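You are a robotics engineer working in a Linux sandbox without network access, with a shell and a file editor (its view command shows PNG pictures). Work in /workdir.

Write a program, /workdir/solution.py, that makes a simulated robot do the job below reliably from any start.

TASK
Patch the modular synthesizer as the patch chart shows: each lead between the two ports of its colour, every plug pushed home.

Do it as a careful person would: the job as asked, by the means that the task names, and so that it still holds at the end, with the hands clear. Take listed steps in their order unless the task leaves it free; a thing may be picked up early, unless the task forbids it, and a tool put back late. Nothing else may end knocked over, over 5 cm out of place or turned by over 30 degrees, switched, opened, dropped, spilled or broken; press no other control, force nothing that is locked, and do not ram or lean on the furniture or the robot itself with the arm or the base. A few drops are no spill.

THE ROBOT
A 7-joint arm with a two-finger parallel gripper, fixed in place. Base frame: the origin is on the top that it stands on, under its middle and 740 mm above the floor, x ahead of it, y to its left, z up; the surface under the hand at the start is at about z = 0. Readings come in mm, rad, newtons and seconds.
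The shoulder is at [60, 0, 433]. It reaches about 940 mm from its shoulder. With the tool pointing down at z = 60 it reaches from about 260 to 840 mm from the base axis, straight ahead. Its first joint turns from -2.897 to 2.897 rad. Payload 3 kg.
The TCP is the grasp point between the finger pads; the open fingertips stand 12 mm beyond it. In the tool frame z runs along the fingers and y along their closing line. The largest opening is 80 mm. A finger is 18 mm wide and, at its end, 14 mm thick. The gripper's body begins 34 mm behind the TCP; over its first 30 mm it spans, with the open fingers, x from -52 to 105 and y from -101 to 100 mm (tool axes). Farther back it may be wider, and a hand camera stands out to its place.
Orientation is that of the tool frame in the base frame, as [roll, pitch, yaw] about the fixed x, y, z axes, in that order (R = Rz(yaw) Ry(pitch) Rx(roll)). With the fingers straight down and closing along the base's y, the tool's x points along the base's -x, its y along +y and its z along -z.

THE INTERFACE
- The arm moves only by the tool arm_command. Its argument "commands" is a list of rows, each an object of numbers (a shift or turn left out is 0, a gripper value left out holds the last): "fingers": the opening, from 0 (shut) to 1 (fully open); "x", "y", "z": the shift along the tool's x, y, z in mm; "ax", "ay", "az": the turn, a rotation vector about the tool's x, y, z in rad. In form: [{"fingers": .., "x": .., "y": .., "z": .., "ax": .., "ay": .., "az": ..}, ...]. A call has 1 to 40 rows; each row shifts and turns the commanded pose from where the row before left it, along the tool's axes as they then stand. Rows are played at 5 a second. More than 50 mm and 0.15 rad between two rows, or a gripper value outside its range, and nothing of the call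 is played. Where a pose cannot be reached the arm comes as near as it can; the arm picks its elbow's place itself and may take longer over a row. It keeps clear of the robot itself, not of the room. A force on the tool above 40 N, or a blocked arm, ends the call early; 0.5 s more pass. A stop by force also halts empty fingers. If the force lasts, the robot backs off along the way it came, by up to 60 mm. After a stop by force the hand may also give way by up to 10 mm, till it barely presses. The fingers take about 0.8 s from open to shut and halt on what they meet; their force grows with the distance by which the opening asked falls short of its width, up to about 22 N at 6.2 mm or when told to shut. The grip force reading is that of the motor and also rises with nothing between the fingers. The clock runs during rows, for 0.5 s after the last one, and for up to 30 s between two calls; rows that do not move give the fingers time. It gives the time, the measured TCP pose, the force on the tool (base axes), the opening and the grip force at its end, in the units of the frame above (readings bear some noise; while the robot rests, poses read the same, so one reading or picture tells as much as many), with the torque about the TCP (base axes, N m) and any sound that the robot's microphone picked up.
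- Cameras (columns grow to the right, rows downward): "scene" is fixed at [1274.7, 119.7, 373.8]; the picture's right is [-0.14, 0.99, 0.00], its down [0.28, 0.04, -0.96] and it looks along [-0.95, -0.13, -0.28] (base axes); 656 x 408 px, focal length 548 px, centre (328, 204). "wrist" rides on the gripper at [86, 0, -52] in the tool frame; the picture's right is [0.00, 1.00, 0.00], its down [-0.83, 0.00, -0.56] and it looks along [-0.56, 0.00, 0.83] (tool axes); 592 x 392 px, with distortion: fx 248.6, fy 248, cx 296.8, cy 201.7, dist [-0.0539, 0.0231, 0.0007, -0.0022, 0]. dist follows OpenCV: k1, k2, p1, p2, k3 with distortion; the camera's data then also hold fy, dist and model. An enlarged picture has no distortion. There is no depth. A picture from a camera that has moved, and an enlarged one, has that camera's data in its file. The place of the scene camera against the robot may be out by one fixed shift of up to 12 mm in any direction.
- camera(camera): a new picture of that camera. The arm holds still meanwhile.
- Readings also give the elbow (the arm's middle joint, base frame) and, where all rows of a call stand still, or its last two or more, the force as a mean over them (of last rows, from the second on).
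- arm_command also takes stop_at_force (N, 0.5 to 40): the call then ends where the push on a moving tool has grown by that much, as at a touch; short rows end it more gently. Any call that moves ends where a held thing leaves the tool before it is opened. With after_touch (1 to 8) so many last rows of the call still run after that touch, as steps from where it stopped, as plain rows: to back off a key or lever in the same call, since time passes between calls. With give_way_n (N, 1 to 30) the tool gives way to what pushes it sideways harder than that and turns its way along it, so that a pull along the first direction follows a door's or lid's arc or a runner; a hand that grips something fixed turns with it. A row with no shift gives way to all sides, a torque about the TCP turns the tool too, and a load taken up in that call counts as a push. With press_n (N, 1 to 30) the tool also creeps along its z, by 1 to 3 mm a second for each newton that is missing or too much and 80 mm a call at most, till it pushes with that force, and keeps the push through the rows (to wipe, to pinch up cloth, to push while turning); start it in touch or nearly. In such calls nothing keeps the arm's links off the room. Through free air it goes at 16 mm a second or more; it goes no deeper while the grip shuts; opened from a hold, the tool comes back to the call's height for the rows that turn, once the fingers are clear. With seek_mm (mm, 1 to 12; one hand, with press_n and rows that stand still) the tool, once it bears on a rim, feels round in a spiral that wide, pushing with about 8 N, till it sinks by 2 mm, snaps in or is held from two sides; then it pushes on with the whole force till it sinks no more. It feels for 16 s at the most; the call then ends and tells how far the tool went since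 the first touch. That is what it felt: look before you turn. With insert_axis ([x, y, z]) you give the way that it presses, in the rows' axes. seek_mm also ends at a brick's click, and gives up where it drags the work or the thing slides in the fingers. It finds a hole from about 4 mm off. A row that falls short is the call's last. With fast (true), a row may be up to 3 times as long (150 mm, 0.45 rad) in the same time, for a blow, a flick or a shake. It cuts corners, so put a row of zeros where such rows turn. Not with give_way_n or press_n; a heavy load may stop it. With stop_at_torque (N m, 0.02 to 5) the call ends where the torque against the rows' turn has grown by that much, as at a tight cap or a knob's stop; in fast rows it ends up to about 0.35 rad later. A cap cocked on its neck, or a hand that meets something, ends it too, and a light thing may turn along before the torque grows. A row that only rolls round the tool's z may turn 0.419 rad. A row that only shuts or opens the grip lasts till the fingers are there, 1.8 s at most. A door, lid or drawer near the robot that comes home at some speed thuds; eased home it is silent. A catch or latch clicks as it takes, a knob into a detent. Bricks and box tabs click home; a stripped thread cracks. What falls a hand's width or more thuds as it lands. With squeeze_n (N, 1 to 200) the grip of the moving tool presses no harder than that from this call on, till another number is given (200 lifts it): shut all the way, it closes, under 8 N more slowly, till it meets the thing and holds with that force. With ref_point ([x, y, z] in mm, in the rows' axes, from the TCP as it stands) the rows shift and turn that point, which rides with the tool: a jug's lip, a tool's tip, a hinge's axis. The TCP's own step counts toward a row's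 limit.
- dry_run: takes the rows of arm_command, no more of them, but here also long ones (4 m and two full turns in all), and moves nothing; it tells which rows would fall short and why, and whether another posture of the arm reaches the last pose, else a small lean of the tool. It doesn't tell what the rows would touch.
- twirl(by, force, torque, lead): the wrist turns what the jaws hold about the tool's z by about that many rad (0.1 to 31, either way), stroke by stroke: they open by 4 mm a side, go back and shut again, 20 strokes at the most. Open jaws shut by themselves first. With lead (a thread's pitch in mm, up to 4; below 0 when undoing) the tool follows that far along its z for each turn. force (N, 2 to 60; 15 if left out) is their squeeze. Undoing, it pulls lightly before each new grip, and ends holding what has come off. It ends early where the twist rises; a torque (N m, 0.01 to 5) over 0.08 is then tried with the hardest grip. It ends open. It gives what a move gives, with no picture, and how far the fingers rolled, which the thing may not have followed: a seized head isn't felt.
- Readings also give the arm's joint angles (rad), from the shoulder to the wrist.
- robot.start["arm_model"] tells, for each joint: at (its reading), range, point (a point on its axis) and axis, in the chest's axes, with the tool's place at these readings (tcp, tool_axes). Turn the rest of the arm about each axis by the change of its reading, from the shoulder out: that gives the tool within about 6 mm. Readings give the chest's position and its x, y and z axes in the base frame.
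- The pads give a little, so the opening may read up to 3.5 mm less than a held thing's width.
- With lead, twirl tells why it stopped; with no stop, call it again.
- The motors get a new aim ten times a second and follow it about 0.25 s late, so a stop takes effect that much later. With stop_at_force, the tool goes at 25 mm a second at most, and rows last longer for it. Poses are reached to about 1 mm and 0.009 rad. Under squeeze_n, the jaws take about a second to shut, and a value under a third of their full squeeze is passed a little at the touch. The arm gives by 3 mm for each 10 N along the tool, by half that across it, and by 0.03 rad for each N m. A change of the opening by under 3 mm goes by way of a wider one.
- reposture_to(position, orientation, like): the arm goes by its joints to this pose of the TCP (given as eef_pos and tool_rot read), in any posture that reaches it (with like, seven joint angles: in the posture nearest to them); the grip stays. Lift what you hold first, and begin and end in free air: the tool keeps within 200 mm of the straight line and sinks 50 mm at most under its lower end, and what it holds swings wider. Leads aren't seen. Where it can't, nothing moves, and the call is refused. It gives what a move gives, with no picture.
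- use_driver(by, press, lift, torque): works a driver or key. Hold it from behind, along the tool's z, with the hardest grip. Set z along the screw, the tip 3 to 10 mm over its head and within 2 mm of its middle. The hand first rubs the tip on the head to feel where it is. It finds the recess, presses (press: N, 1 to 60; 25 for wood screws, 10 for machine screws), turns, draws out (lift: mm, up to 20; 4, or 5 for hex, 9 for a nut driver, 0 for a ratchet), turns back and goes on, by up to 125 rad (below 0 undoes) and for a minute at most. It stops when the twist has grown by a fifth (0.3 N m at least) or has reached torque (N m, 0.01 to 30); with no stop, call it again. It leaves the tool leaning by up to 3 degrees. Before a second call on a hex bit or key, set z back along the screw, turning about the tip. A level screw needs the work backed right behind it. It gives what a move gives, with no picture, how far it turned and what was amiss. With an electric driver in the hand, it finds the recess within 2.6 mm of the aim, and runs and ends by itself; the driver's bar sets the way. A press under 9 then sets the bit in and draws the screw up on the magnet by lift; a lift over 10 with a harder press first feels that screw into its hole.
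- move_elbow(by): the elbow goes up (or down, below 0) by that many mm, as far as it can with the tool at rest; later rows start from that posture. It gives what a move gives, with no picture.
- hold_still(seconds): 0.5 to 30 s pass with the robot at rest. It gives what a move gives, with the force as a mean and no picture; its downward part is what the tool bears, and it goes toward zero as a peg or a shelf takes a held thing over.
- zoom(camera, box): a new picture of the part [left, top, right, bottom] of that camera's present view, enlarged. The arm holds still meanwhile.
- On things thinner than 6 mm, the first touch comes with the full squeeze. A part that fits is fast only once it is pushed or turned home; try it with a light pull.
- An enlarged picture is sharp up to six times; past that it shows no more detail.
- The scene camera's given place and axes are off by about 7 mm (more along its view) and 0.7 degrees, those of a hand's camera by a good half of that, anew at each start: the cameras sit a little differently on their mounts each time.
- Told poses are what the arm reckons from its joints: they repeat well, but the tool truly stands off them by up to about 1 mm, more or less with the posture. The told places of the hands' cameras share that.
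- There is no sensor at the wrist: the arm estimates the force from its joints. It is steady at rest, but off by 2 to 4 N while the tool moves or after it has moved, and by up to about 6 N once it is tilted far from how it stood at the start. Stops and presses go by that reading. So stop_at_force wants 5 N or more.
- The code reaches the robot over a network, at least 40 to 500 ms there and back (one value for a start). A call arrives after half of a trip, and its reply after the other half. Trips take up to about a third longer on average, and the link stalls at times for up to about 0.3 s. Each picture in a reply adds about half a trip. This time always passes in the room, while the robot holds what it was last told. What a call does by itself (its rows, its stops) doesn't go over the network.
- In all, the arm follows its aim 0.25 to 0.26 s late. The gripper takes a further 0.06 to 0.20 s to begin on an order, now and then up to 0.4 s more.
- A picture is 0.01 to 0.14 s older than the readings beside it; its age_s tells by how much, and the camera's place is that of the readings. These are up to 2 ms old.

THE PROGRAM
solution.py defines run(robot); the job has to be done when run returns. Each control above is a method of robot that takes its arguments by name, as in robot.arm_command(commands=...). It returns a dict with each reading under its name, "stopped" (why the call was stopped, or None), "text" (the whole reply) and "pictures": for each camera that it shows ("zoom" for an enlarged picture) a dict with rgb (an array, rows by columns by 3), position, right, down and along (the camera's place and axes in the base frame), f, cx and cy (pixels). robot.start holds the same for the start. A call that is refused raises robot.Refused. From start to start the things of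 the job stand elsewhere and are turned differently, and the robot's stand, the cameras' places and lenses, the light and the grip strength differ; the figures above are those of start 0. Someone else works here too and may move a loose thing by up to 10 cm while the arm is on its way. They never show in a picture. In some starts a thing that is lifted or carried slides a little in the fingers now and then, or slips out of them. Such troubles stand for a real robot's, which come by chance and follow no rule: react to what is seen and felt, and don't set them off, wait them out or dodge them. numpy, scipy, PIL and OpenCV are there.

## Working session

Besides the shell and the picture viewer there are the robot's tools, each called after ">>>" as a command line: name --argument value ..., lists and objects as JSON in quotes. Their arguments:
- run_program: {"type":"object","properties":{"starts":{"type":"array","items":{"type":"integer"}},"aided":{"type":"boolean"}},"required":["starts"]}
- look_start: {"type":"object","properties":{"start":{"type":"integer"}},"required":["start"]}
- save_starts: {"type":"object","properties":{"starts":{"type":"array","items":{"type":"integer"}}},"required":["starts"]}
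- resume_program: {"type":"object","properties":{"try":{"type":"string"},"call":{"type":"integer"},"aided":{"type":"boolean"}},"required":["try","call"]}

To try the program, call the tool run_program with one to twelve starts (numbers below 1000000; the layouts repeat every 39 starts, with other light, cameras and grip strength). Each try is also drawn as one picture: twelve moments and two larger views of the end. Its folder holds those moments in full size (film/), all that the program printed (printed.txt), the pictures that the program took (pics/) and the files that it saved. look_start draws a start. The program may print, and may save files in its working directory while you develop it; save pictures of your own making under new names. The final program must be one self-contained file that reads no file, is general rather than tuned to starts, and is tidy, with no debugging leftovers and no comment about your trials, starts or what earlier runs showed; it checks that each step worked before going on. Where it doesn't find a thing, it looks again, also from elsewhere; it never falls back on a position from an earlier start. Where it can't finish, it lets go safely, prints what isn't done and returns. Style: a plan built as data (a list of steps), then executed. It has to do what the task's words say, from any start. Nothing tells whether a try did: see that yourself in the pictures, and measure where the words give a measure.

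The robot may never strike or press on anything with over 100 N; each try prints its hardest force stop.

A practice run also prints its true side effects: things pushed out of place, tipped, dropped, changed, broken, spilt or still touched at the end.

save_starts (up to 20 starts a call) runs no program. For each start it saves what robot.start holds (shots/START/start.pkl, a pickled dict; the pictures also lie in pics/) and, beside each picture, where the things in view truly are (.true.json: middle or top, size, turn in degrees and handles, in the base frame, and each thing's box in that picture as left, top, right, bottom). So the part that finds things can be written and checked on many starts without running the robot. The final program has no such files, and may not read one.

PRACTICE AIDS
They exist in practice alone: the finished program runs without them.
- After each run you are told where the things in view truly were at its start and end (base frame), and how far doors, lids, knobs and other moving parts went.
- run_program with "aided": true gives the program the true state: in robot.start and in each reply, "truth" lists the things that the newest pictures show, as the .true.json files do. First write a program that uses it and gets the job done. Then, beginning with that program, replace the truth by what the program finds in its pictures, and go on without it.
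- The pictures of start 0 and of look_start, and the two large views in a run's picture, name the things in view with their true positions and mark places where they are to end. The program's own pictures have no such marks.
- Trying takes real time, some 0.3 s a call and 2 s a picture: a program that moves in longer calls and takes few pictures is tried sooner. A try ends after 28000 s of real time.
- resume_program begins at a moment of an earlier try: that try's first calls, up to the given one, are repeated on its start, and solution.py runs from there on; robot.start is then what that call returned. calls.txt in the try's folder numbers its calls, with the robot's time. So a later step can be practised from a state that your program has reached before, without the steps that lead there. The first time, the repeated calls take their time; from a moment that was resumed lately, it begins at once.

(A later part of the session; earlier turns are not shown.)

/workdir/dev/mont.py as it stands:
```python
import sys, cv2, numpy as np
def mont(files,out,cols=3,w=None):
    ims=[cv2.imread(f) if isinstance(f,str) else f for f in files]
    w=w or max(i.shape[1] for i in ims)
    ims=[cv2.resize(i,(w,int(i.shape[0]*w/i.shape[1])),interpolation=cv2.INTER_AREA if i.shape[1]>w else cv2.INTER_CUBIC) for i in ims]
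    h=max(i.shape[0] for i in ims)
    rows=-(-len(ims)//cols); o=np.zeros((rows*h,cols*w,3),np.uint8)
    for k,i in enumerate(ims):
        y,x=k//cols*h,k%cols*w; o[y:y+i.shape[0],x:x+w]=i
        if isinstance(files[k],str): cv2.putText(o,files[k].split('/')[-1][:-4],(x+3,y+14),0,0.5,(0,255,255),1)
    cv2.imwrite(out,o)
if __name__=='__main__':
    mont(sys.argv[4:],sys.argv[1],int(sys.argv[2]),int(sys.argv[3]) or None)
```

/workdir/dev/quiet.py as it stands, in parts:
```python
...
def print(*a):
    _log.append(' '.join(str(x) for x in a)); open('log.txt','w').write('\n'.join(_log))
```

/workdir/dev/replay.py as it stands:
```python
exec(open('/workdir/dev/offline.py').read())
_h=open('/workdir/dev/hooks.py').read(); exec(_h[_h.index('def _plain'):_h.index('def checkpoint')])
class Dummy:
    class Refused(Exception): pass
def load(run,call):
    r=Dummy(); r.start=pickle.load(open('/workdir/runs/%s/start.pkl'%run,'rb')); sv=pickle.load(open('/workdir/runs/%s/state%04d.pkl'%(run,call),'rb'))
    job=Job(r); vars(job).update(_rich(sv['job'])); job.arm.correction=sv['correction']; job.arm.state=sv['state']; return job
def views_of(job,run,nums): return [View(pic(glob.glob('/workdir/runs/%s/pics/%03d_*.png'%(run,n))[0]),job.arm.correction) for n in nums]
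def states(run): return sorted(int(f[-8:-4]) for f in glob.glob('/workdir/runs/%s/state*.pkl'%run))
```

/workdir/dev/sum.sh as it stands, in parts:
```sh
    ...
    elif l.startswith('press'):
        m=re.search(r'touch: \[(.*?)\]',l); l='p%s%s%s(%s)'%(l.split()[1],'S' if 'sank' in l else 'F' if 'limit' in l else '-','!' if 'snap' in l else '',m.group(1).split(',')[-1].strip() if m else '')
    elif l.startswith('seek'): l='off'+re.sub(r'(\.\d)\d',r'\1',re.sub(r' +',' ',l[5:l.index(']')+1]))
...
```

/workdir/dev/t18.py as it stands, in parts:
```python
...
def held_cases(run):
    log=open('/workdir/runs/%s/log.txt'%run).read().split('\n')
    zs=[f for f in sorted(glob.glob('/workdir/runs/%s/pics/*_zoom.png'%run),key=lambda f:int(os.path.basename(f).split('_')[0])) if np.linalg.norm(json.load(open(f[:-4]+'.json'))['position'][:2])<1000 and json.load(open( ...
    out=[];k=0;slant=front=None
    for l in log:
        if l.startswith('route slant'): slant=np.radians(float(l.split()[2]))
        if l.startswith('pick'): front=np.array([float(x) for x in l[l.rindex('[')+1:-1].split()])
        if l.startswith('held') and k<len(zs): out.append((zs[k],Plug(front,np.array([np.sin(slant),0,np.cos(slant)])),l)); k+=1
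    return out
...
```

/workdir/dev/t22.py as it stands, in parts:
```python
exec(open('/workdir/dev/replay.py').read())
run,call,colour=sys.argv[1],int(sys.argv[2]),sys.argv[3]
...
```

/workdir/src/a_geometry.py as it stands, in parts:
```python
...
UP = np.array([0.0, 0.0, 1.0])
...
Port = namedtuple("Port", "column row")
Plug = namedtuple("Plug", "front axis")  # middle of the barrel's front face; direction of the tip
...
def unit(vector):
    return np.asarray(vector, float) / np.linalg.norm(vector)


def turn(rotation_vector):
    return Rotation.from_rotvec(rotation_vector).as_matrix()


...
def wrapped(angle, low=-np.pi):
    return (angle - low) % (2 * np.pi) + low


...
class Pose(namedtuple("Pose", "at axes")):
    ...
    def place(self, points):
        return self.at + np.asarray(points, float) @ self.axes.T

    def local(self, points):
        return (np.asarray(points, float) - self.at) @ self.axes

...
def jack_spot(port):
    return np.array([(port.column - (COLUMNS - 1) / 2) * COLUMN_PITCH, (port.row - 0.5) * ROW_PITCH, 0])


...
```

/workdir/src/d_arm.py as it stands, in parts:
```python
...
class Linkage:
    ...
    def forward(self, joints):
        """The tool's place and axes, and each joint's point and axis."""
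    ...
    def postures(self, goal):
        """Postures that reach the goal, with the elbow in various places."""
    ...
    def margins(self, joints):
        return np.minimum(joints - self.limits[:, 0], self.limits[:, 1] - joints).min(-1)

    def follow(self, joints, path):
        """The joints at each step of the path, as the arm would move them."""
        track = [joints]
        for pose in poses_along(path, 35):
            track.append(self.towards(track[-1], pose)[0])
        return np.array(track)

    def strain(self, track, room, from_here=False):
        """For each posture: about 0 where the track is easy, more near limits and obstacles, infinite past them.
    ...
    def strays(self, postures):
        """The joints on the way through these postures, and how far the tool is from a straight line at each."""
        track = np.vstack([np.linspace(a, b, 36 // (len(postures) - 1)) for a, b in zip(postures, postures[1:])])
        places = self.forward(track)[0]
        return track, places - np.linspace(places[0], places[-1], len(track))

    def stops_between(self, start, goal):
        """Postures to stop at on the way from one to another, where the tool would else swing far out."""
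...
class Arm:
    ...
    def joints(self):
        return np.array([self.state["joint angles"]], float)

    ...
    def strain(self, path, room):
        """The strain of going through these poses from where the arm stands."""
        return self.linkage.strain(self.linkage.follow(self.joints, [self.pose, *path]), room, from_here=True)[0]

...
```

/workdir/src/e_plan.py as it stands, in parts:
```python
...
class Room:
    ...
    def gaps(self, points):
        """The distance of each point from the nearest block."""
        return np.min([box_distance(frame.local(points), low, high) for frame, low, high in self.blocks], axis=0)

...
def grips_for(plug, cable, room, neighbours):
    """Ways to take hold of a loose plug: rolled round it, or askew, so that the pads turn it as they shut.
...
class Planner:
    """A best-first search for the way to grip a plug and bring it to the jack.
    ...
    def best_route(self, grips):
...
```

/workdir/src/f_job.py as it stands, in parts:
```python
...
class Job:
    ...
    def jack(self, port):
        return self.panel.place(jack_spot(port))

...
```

View /tmp/m.png

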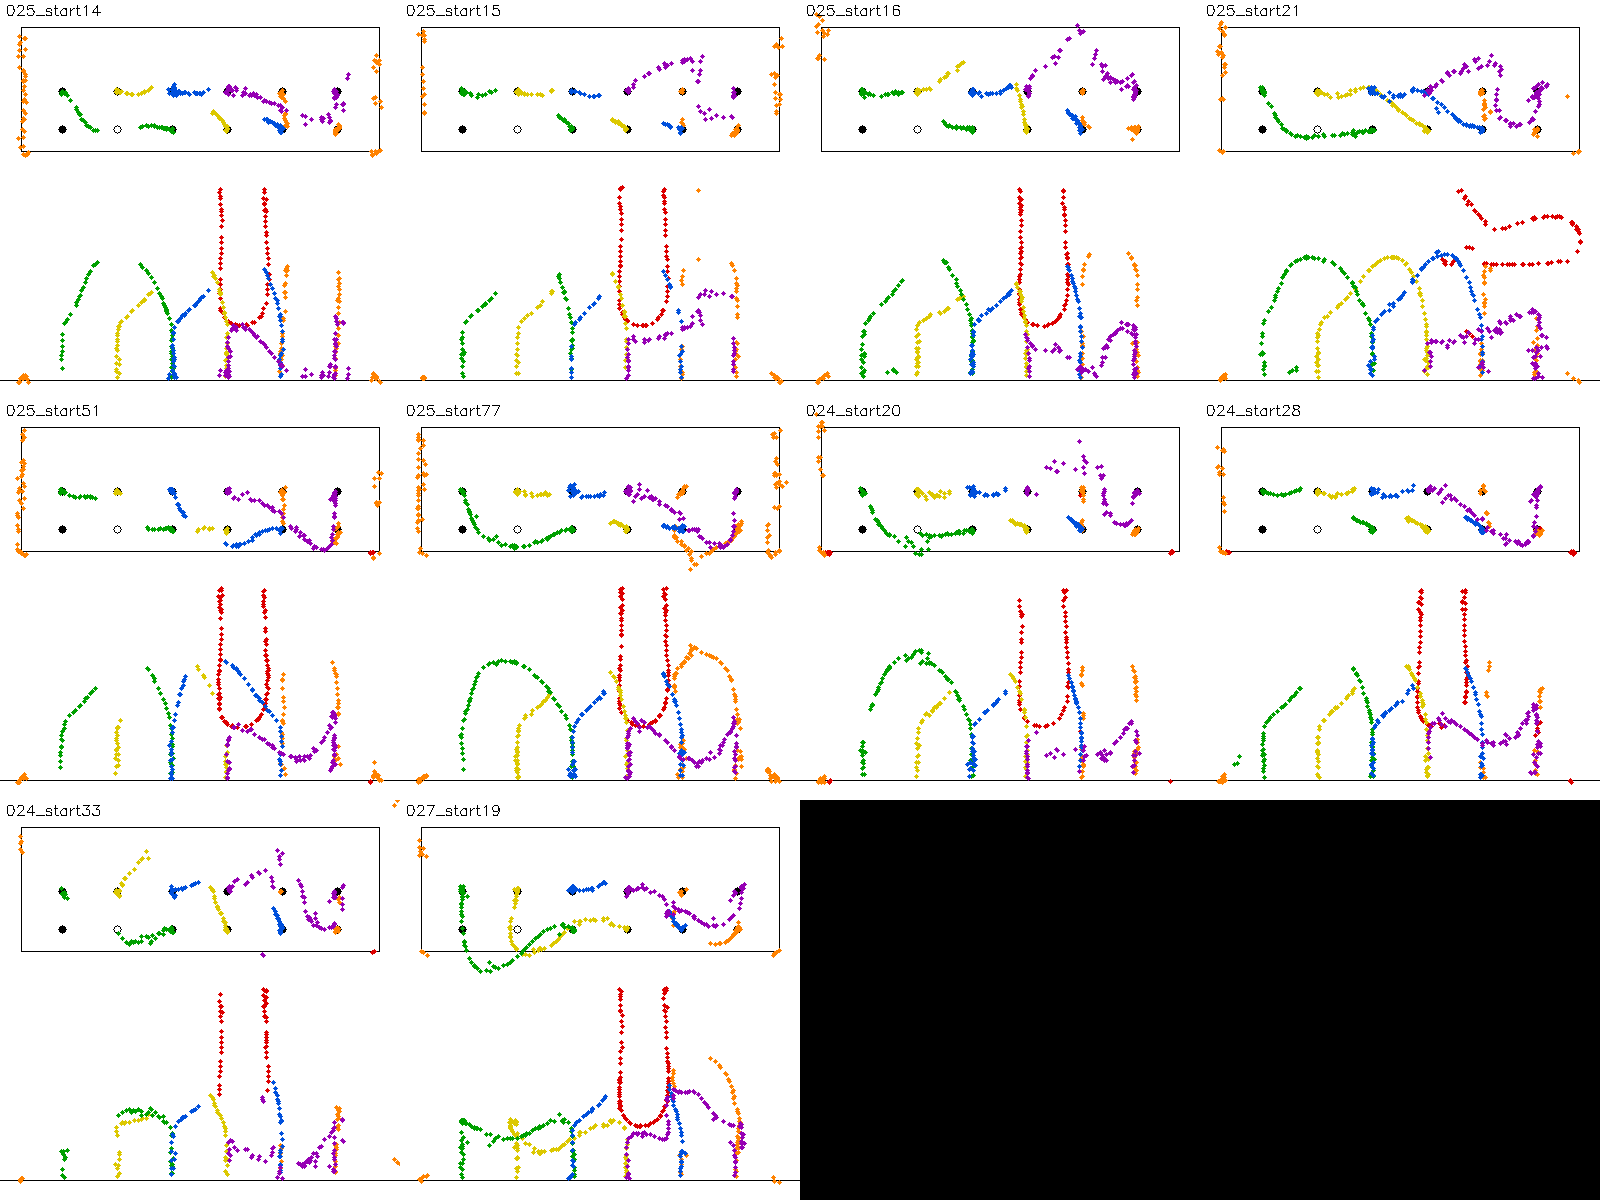

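```bash
cd /workdir; cat > dev/twist.py <<'E'
exec(open('/workdir/dev/replay.py').read())
import re
def nums(s): return np.array([float(x) for x in re.findall(r'-?\d+\.?\d*(?:e[-+]?\d+)?',s)])
az=lambda v:np.degrees(np.arctan2(v[0],-v[1]))
for run in sys.argv[1:]:
    blocks=open('/workdir/runs/%s/log.txt'%run).read().split('STEP ')[1:]
    for i,b in enumerate(blocks[:-2]):
        w=b.split()
        if w[0]!='plug_in' or 'SETBACK' in b or 'pick ' not in b: continue
        colour=w[1]; port=Port(int(w[2][0]),'FB'.index(w[2][1])); call=int(w[5]); job=load(run,call)
        other=[p for p in job.patch[colour] if p in job.filled]
        if not other: continue
        a=jack_spot(other[0]); l=[x for x in b.split('\n') if x.startswith('pick')][0]; pos,ax=[nums(x) for x in re.findall(r'\[(.*?)\]',l)[:2]]
        r=[x for x in b.split('\n') if x.startswith('route')][0].split(); side=np.degrees(wrapped(np.radians(float(r[6])-180)))
        al,ga,de=az(ax),az(pos-a),az(jack_spot(port)-a)
        nxt=load(run,int(blocks[i+2].split('\n')[0].split()[-1])); P=nxt.panel.local(nxt.cables[colour]); P=P[(np.abs(P[:,1])<110)&(P[:,2]>-3)&(np.abs(P[:,0]-(a[0]+jack_spot(port)[0])/2)<90)]
        print('%s %-6s slant %4s side %4.0f alpha %4.0f gamma %4.0f dist %3.0f delta %4.0f twist %5.0f | top %3.0f  v %4.0f..%4.0f n %d'%(run[:3]+run[9:],colour,r[2],side,al,ga,np.linalg.norm((pos-a)[:2]),de,side-.6*al+1.6*ga-2*de,P[:,2].max(initial=0),P[:,1].min(initial=99),P[:,1].max(initial=-99),len(P)))
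E
python3 dev/twist.py 025_start{14,15,16,21,51,77,19,50} 024_start{20,28,33} 027_start19 | sort -k2,2 -k14,14n
```

```text
02420 blue   slant   54 side  -30 alpha  -33 gamma   -5 dist 155 delta   71 twist  -159 | top 106  v  -23..  21 n 50
02428 blue   slant   54 side  -30 alpha  -39 gamma   -7 dist 153 delta   71 twist  -160 | top  94  v  -25..  22 n 61
02433 blue   slant   54 side  -30 alpha  -39 gamma   -9 dist 159 delta   71 twist  -163 | top 113  v  -23..  22 n 55
02514 blue   slant   54 side  -30 alpha  -38 gamma   -9 dist 153 delta   71 twist  -163 | top  91  v  -26..  20 n 42
02515 blue   slant   54 side  -30 alpha  -34 gamma  -11 dist 158 delta   71 twist  -169 | top  88  v  -26..  22 n 48
02516 blue   slant   54 side  -30 alpha  -37 gamma   -6 dist 150 delta   71 twist  -159 | top 106  v  -25..  25 n 62
02521 blue   slant   54 side  -30 alpha  -37 gamma  -11 dist 154 delta   71 twist  -167 | top  94  v  -26..  20 n 54
02550 blue   slant  -72 side    0 alpha    2 gamma  -14 dist 168 delta   71 twist  -165 | top  88  v  -25..  28 n 46
02551 blue   slant  -62 side    0 alpha    7 gamma   10 dist 162 delta   71 twist  -129 | top 123  v  -63..  20 n 81
02577 blue   slant   54 side  -30 alpha  -34 gamma   -9 dist 155 delta   71 twist  -167 | top  92  v  -25..  21 n 42
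02719 blue   slant   54 side  -10 alpha  -27 gamma    8 dist 150 delta   71 twist  -123 | top  80  v  -24..  25 n 38
02420 green  slant  -62 side   10 alpha  -19 gamma   12 dist 150 delta   71 twist  -102 | top 130  v  -44..  22 n 85
02428 green  slant   54 side  -30 alpha  -38 gamma   -6 dist 148 delta   71 twist  -159 | top 112  v  -23..  21 n 69
02433 green  slant  -84 side    0 alpha  -28 gamma  -23 dist 135 delta   71 twist  -161 | top  72  v  -35..  22 n 45
02514 green  slant  -84 side    0 alpha  -26 gamma   16 dist 114 delta   71 twist  -101 | top 117  v  -22..  19 n 64
02515 green  slant  -72 side    0 alpha  -30 gamma  -11 dist 169 delta   71 twist  -141 | top 106  v  -20..  22 n 51
02516 green  slant   54 side  -30 alpha  -27 gamma   -8 dist 150 delta   71 twist  -169 | top 120  v  -23..  20 n 77
02521 green  slant  -62 side    0 alpha  -18 gamma   15 dist 143 delta   71 twist  -107 | top 133  v  -59..  20 n 87
02551 green  slant   54 side  -30 alpha  -37 gamma   -7 dist 151 delta   71 twist  -160 | top 111  v  -22..  20 n 53
02577 green  slant  -62 side    0 alpha  -13 gamma   15 dist 146 delta   71 twist  -110 | top 120  v  -39..  21 n 78
02719 green  slant  -84 side    0 alpha   33 gamma    9 dist 176 delta   71 twist  -147 | top  66  v  -61..  24 n 89
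02420 orange slant  -84 side   10 alpha  -23 gamma    8 dist 145 delta   55 twist   -75 | top 101  v  -28..  43 n 57
02428 orange slant   40 side  -20 alpha  -72 gamma   24 dist  77 delta   55 twist   -49 | top  83  v  -26..  71 n 44
02433 orange slant  -84 side   10 alpha  -26 gamma   12 dist 136 delta   55 twist   -66 | top  72  v  -24..  84 n 47
02514 orange slant  -84 side    0 alpha  -31 gamma    8 dist 131 delta   55 twist   -79 | top 111  v  -47..  42 n 82
02515 orange slant  -84 side    0 alpha  -25 gamma   10 dist 148 delta   55 twist   -79 | top  74  v  -27..  71 n 49
02516 orange slant  -84 side    0 alpha  -23 gamma   12 dist 136 delta   55 twist   -78 | top  84  v  -27..  61 n 38
02519 orange slant   54 side    0 alpha  -25 gamma   12 dist 135 delta   55 twist   -77 | top 102  v  -46..  40 n 61
02521 orange slant   54 side  -30 alpha  -26 gamma   11 dist 141 delta   55 twist  -108 | top  93  v  -47..  41 n 71
02550 orange slant   54 side  -10 alpha    3 gamma   30 dist 157 delta   55 twist   -75 | top 102  v  -30..  64 n 70
02551 orange slant   40 side  -20 alpha  -73 gamma   33 dist  83 delta   55 twist   -34 | top  73  v  -23..  69 n 34
02577 orange slant  -84 side    0 alpha  -49 gamma   -6 dist 128 delta   55 twist   -91 | top 102  v  -43..  34 n 67
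02420 purple slant   54 side  -30 alpha  -38 gamma  -12 dist 162 delta  -90 twist   154 | top  94  v  -43..  22 n 73
02428 purple slant  -62 side    0 alpha  -39 gamma  -11 dist 165 delta  -90 twist   186 | top  74  v  -50..  24 n 80
02433 purple slant   54 side  -30 alpha  -36 gamma  -10 dist 167 delta  -90 twist   156 | top  93  v  -46..  22 n 75
02514 purple slant  -62 side    0 alpha  -40 gamma  -12 dist 157 delta  -90 twist   185 | top  80  v  -47..  22 n 83
02515 purple slant   54 side  -30 alpha  -39 gamma  -12 dist 146 delta  -90 twist   154 | top 112  v  -44..  22 n 62
02516 purple slant  -72 side    0 alpha  -29 gamma    6 dist 134 delta  -90 twist   207 | top 106  v    4..  65 n 61
02519 purple slant   54 side  -20 alpha  -31 gamma   -2 dist 160 delta  -90 twist   175 | top  79  v  -47..  40 n 86
02521 purple slant   48 side  -30 alpha  -50 gamma  -13 dist 142 delta  -90 twist   159 | top  97  v  -51..  29 n 77
02550 purple slant   54 side  -20 alpha  -46 gamma  -11 dist 150 delta  -90 twist   170 | top  97  v  -44..  86 n 78
02551 purple slant   36 side    0 alpha  -33 gamma   -7 dist 168 delta  -90 twist   189 | top  73  v  -42..  21 n 83
02577 purple slant  -62 side    0 alpha  -37 gamma  -11 dist 163 delta  -90 twist   184 | top  71  v  -48..  23 n 77
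02420 yellow slant   54 side  -30 alpha  -37 gamma   -7 dist 146 delta   71 twist  -160 | top 107  v  -22..  24 n 57
02428 yellow slant   54 side  -30 alpha  -40 gamma   -6 dist 146 delta   71 twist  -158 | top 113  v  -23..  21 n 71
02433 yellow slant   54 side  -30 alpha  -16 gamma   15 dist 140 delta   71 twist  -138 | top 119  v  -33..  21 n 33
02514 yellow slant  -72 side    0 alpha  -38 gamma   -8 dist 151 delta   71 twist  -132 | top 103  v  -21..  24 n 64
02515 yellow slant   54 side  -30 alpha  -38 gamma   -9 dist 158 delta   71 twist  -164 | top 107  v  -21..  22 n 50
02516 yellow slant  -72 side    0 alpha  -14 gamma   20 dist 146 delta   71 twist  -101 | top  97  v  -22..  45 n 79
02521 yellow slant   54 side  -30 alpha  -40 gamma  -10 dist 153 delta   71 twist  -163 | top 106  v  -22..  25 n 65
02551 yellow slant  -84 side    0 alpha  -22 gamma   16 dist 123 delta   71 twist  -103 | top 122  v  -36..  22 n 80
02577 yellow slant   54 side  -30 alpha  -41 gamma   -9 dist 154 delta   71 twist  -161 | top 107  v  -22..  19 n 63
02719 yellow slant   48 side  -20 alpha   57 gamma    6 dist 116 delta   71 twist  -186 | top  83  v  -62..  28 n 88
```

```bash
cd /workdir; cat > dev/t23.py <<'E'
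exec(open('/workdir/dev/replay.py').read())
U=dict(yellow=-220,blue=-132,purple=-44,red=44,green=132,orange=220)
def table(run,call,colour,port,leans,unfill=()):
    job=load(run,call); arm=job.arm
    for c,p in unfill: job.filled.pop(p,None); job.cables[c]=np.zeros((0,3))
    room=job.room(but=colour); cable=job.cables[colour]; F=job.panel.axes
    plugs=[Plug(job.panel.place([U[colour]+u,-74.2,-40.5]),F[:,1]) for u in (-22,22)]
    grips=[g for p in plugs for g in grips_for(p,cable,room,[o for o in plugs if o is not p]) if g.cost<12]
    print(run,colour,port)
    for lean in leans:
        P=Planner(arm.linkage,room,job.jack(port),None,[]); P.sides=[turn(UP*np.radians(lean))@F[:,1]]
        print(lean,end=' '); P.best_route(grips)
if __name__=='__main__':
    L=(-20,-10,0,10,20,30,40)
    table('025_start19',132,'blue',Port(2,1),L); table('027_start19',278,'yellow',Port(1,1),L); table('027_start19',349,'green',Port(0,1),L)
    table('027_start19',349,'red',Port(0,0),L)
E
python3 dev/t23.py
```

```text
025_start19 blue Port(column=2, row=1)
-20 route slant 40 skew 0 lean -20 cost 7.4 grip 2.9 n 144 via [  19. -153.   74.] [  4. -30.  28.]
-10 route slant 40 skew 0 lean -10 cost 7.7 grip 2.9 n 135 via [  38. -166.   74.] [  7. -29.  28.]
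0 route slant 40 skew 0 lean 0 cost 10.2 grip 2.9 n 177 via [  31. -160.   74.] [  6. -29.  28.]
10 route slant 40 skew 0 lean 10 cost 10.8 grip 2.9 n 204 via [  44. -144.   74.] [  9. -29.  28.]
20 route slant 36 skew 0 lean 20 cost 11.3 grip 6.4 n 184 via [  34. -146.   74.] [  7. -29.  28.]
30 route slant 40 skew 0 lean 30 cost 12.1 grip 2.9 n 185 via [  26. -150.   74.] [  5. -30.  28.]
40 route slant 36 skew 0 lean 40 cost 14.3 grip 6.4 n 193 via [  18. -156.   74.] [  3. -30.  28.]
027_start19 yellow Port(column=1, row=1)
-20 route slant 43 skew 12 lean -20 cost 9.7 grip 2.5 n 129 via [  19. -153.   74.] [  4. -30.  28.]
-10 route slant 40 skew 12 lean -10 cost 8.1 grip 3.6 n 111 via [  38. -166.   74.] [  7. -29.  28.]
0 route slant 43 skew 12 lean 0 cost 9.5 grip 2.5 n 136 via [  31. -160.   74.] [  6. -29.  28.]
10 route slant 43 skew 12 lean 10 cost 11.1 grip 2.5 n 147 via [  23. -155.   74.] [  4. -30.  28.]
20 route slant 48 skew 12 lean 20 cost 9.1 grip 2.6 n 133 via [  14. -152.   74.] [  3. -30.  28.]
30 route slant 48 skew 12 lean 30 cost 12.0 grip 2.6 n 174 via [   4. -150.   74.] [  1. -30.  28.]
40 route slant 43 skew 12 lean 40 cost 17.0 grip 2.5 n 123 via [  48. -143.   74.] [  9. -28.  28.]
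027_start19 green Port(column=0, row=1)
-20 route slant 43 skew 0 lean -20 cost 7.7 grip 1.8 n 144 via [  -8. -166.   74.] [ -2. -30.  28.]
-10 route slant 43 skew 0 lean -10 cost 5.9 grip 1.8 n 140 via [  63. -144.   74.] [ 12. -28.  28.]
0 route slant 48 skew 0 lean 0 cost 7.0 grip 1.9 n 138 via [  84. -153.   74.] [ 14. -26.  28.]
10 route slant 48 skew 0 lean 10 cost 8.3 grip 1.9 n 132 via [  76. -148.   74.] [ 14. -27.  28.]
20 route slant 48 skew 0 lean 20 cost 6.4 grip 1.9 n 112 via [  67. -145.   74.] [ 13. -27.  28.]
30 route slant 54 skew 0 lean 30 cost 7.6 grip 2.2 n 130 via [  57. -143.   74.] [ 11. -28.  28.]
40 route slant -62 skew -0 lean 40 cost 13.4 grip 4.2 n 186 via [  -5. -150.   74.] [ -1. -30.  28.]
027_start19 red Port(column=0, row=0)
-20 route slant 40 skew 0 lean -20 cost 14.9 grip 2.9 n 137 via [ 147. -146.   74.] [ 21. -21.  28.]
-10 route slant 36 skew 0 lean -10 cost 20.6 grip 7.5 n 143 via [ 141. -138.   74.] [ 21. -21.  28.]
0 route slant 43 skew 0 lean 0 cost 12.6 grip 1.8 n 182 via [ -71. -132.   74.] [-14. -26.  28.]
10 route slant 40 skew 0 lean 10 cost 9.0 grip 2.9 n 131 via [ 125. -127.   74.] [ 21. -21.  28.]
20 route slant 43 skew 0 lean 20 cost 11.8 grip 1.8 n 149 via [ 116. -124.   74.] [ 20. -22.  28.]
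30 route slant -54 skew -0 lean 30 cost 16.7 grip 9.1 n 154 via [ 107. -123.   74.] [ 20. -23.  28.]
40 route slant 54 skew 0 lean 40 cost 16.3 grip 2.2 n 149 via [  -5. -115.   74.] [ -1. -30.  28.]
```

```bash
cd /workdir; grep -m1 -B3 -A3 '^held' runs/028_start19/log.txt | cut -c1-160; cat > dev/t25.py <<'E'
exec(open('/workdir/dev/replay.py').read())
job=load('028_start19',494); arm=job.arm; L=arm.linkage; room=job.room(but='red'); F=job.panel.axes
plug=Plug(job.panel.place([-193.95,-161.21,-39.83]),unit(F@[0.21,-0.92,-0.32]))
grips=[g for g in grips_for(plug,job.cables['red'],room,[]) if g.cost<12]
route=Planner(L,room,job.jack(Port(1,0)),job.jack(Port(0,0)),[]).best_route(grips)
first=route.descent+route.carry+route.leaving[:1]; path=first+route.leaving[1:]
P=L.follow(L.postures(first[-1]),first[::-1])[-1]; c=L.strain(L.follow(P,path),room); print(arm.joints)
for k in np.argsort(c)[:5]:
    stops=L.stops_between(arm.joints[0],P[k]); tr,st=L.strays([arm.joints[0],*stops,P[k]])
    print(c[k],P[k],len(stops),np.linalg.norm(st,axis=1).max().round(),L.strain(tr[:,None],room,True),L.margins(tr).min())
    print([round(float(L.strain(np.array([q,q])[:,None],room)[0]),1) for q in tr[::3]])
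    _,_,points,directions=L.forward(tr); balls=L.BALLS[:,:4]@points[:,[2,3,5,6]]+L.BALLS[:,4:6]@directions[:,[3,5]]; print((room.gaps(balls)-L.BALLS[:,6]).min(0))
E
python3 dev/t25.py
```

```text
  reposture [ 0.23 -0.57 -0.35  2.82 -0.24  0.88 -3.21] [ 0.02 -0.   -0.02 -0.   -0.02 -0.    0.02] None [0.63 0.21 0.2 ]
  move [359. -28. 224.] 8 miss 0.9 F 2 [ 0.41 -0.01 -0.26  2.72 -0.57  1.04 -3.5 ] dq 0.00
  move [367.  93. 115.] 14 miss 0.8 F 1 [ 0.59  0.38 -0.08  2.62 -0.89  0.76 -3.35] dq 0.03
held [-8.   -0.43  1.32] 56.15 0.272
TROUBLE the red plug has slid too far in the fingers
snap 1 setback
  move [399. -31. 350.] 22 miss 1.5 F 1 [ 0.25 -0.57 -0.36  2.81 -0.26  0.88 -3.21] dq 0.01
route slant 43 skew -12 lean -170 cost 13.9 grip 2.9 n 861 via [ 75. -40.  50.] [ 26. -14.  73.]
[[-1.49 -0.52  0.74  2.71  0.79  1.66  0.36]]
3.65657084228338 [ 0.63 -0.62 -0.55  2.77 -0.6   1.42 -0.38] 0 53.0 [inf] 0.26783038251899827
[0.0, 0.1, 1.8, inf, inf, inf, 2.3, 1.4, 0.4, 0.2, 0.2, 0.3]
[-19.57  53.45  17.86 154.36 218.23 283.56 271.05 279.46 228.3 ]
3.9667192406843714 [ 0.03 -0.54  0.04  2.8  -0.35  1.27 -0.63] 0 40.0 [inf] 0.23906556730250506
[0.0, 0.0, 0.5, 2.1, inf, inf, inf, inf, 2.7, 2.1, 2.1, 1.5]
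[-12.96  61.66  16.45 152.21 196.97 254.16 250.86 279.46 228.3 ]
4.140035937998925 [ 0.21 -0.54 -0.15  2.79 -0.42  1.3  -0.55] 0 42.0 [inf] 0.24615310565627802
[0.0, 0.0, 0.8, 2.9, inf, inf, inf, 3.0, 1.5, 1.3, 0.7, 0.4]
[-12.98  61.07  21.78 157.34 203.87 265.55 256.49 279.46 228.3 ]
4.168241276176681 [ 0.43 -0.57 -0.36  2.78 -0.51  1.36 -0.46] 0 46.0 [inf] 0.2563708425322986
[0.0, 0.1, 1.3, inf, inf, inf, inf, 1.4, 1.0, 0.4, 0.3, 0.4]
[-15.26  58.09  22.11 157.8  214.12 280.07 263.71 279.46 228.3 ]
inf [-0.54 -0.66  0.63  2.81 -0.03  1.21 -0.92] 0 35.0 [inf] 0.22527207035827423
[0.0, 0.0, 0.1, 0.6, 1.7, inf, inf, inf, inf, inf, inf, inf]
[-39.23  25.32 -19.49 108.96 188.58 217.47 233.22 279.46 228.3 ]
```

```bash
cd /workdir; cd runs/028_start19/pics; python3 ../../../dev/mont.py /tmp/m.png 2 700 477_zoom.png 508_zoom.png
```

```text
(no output)
```

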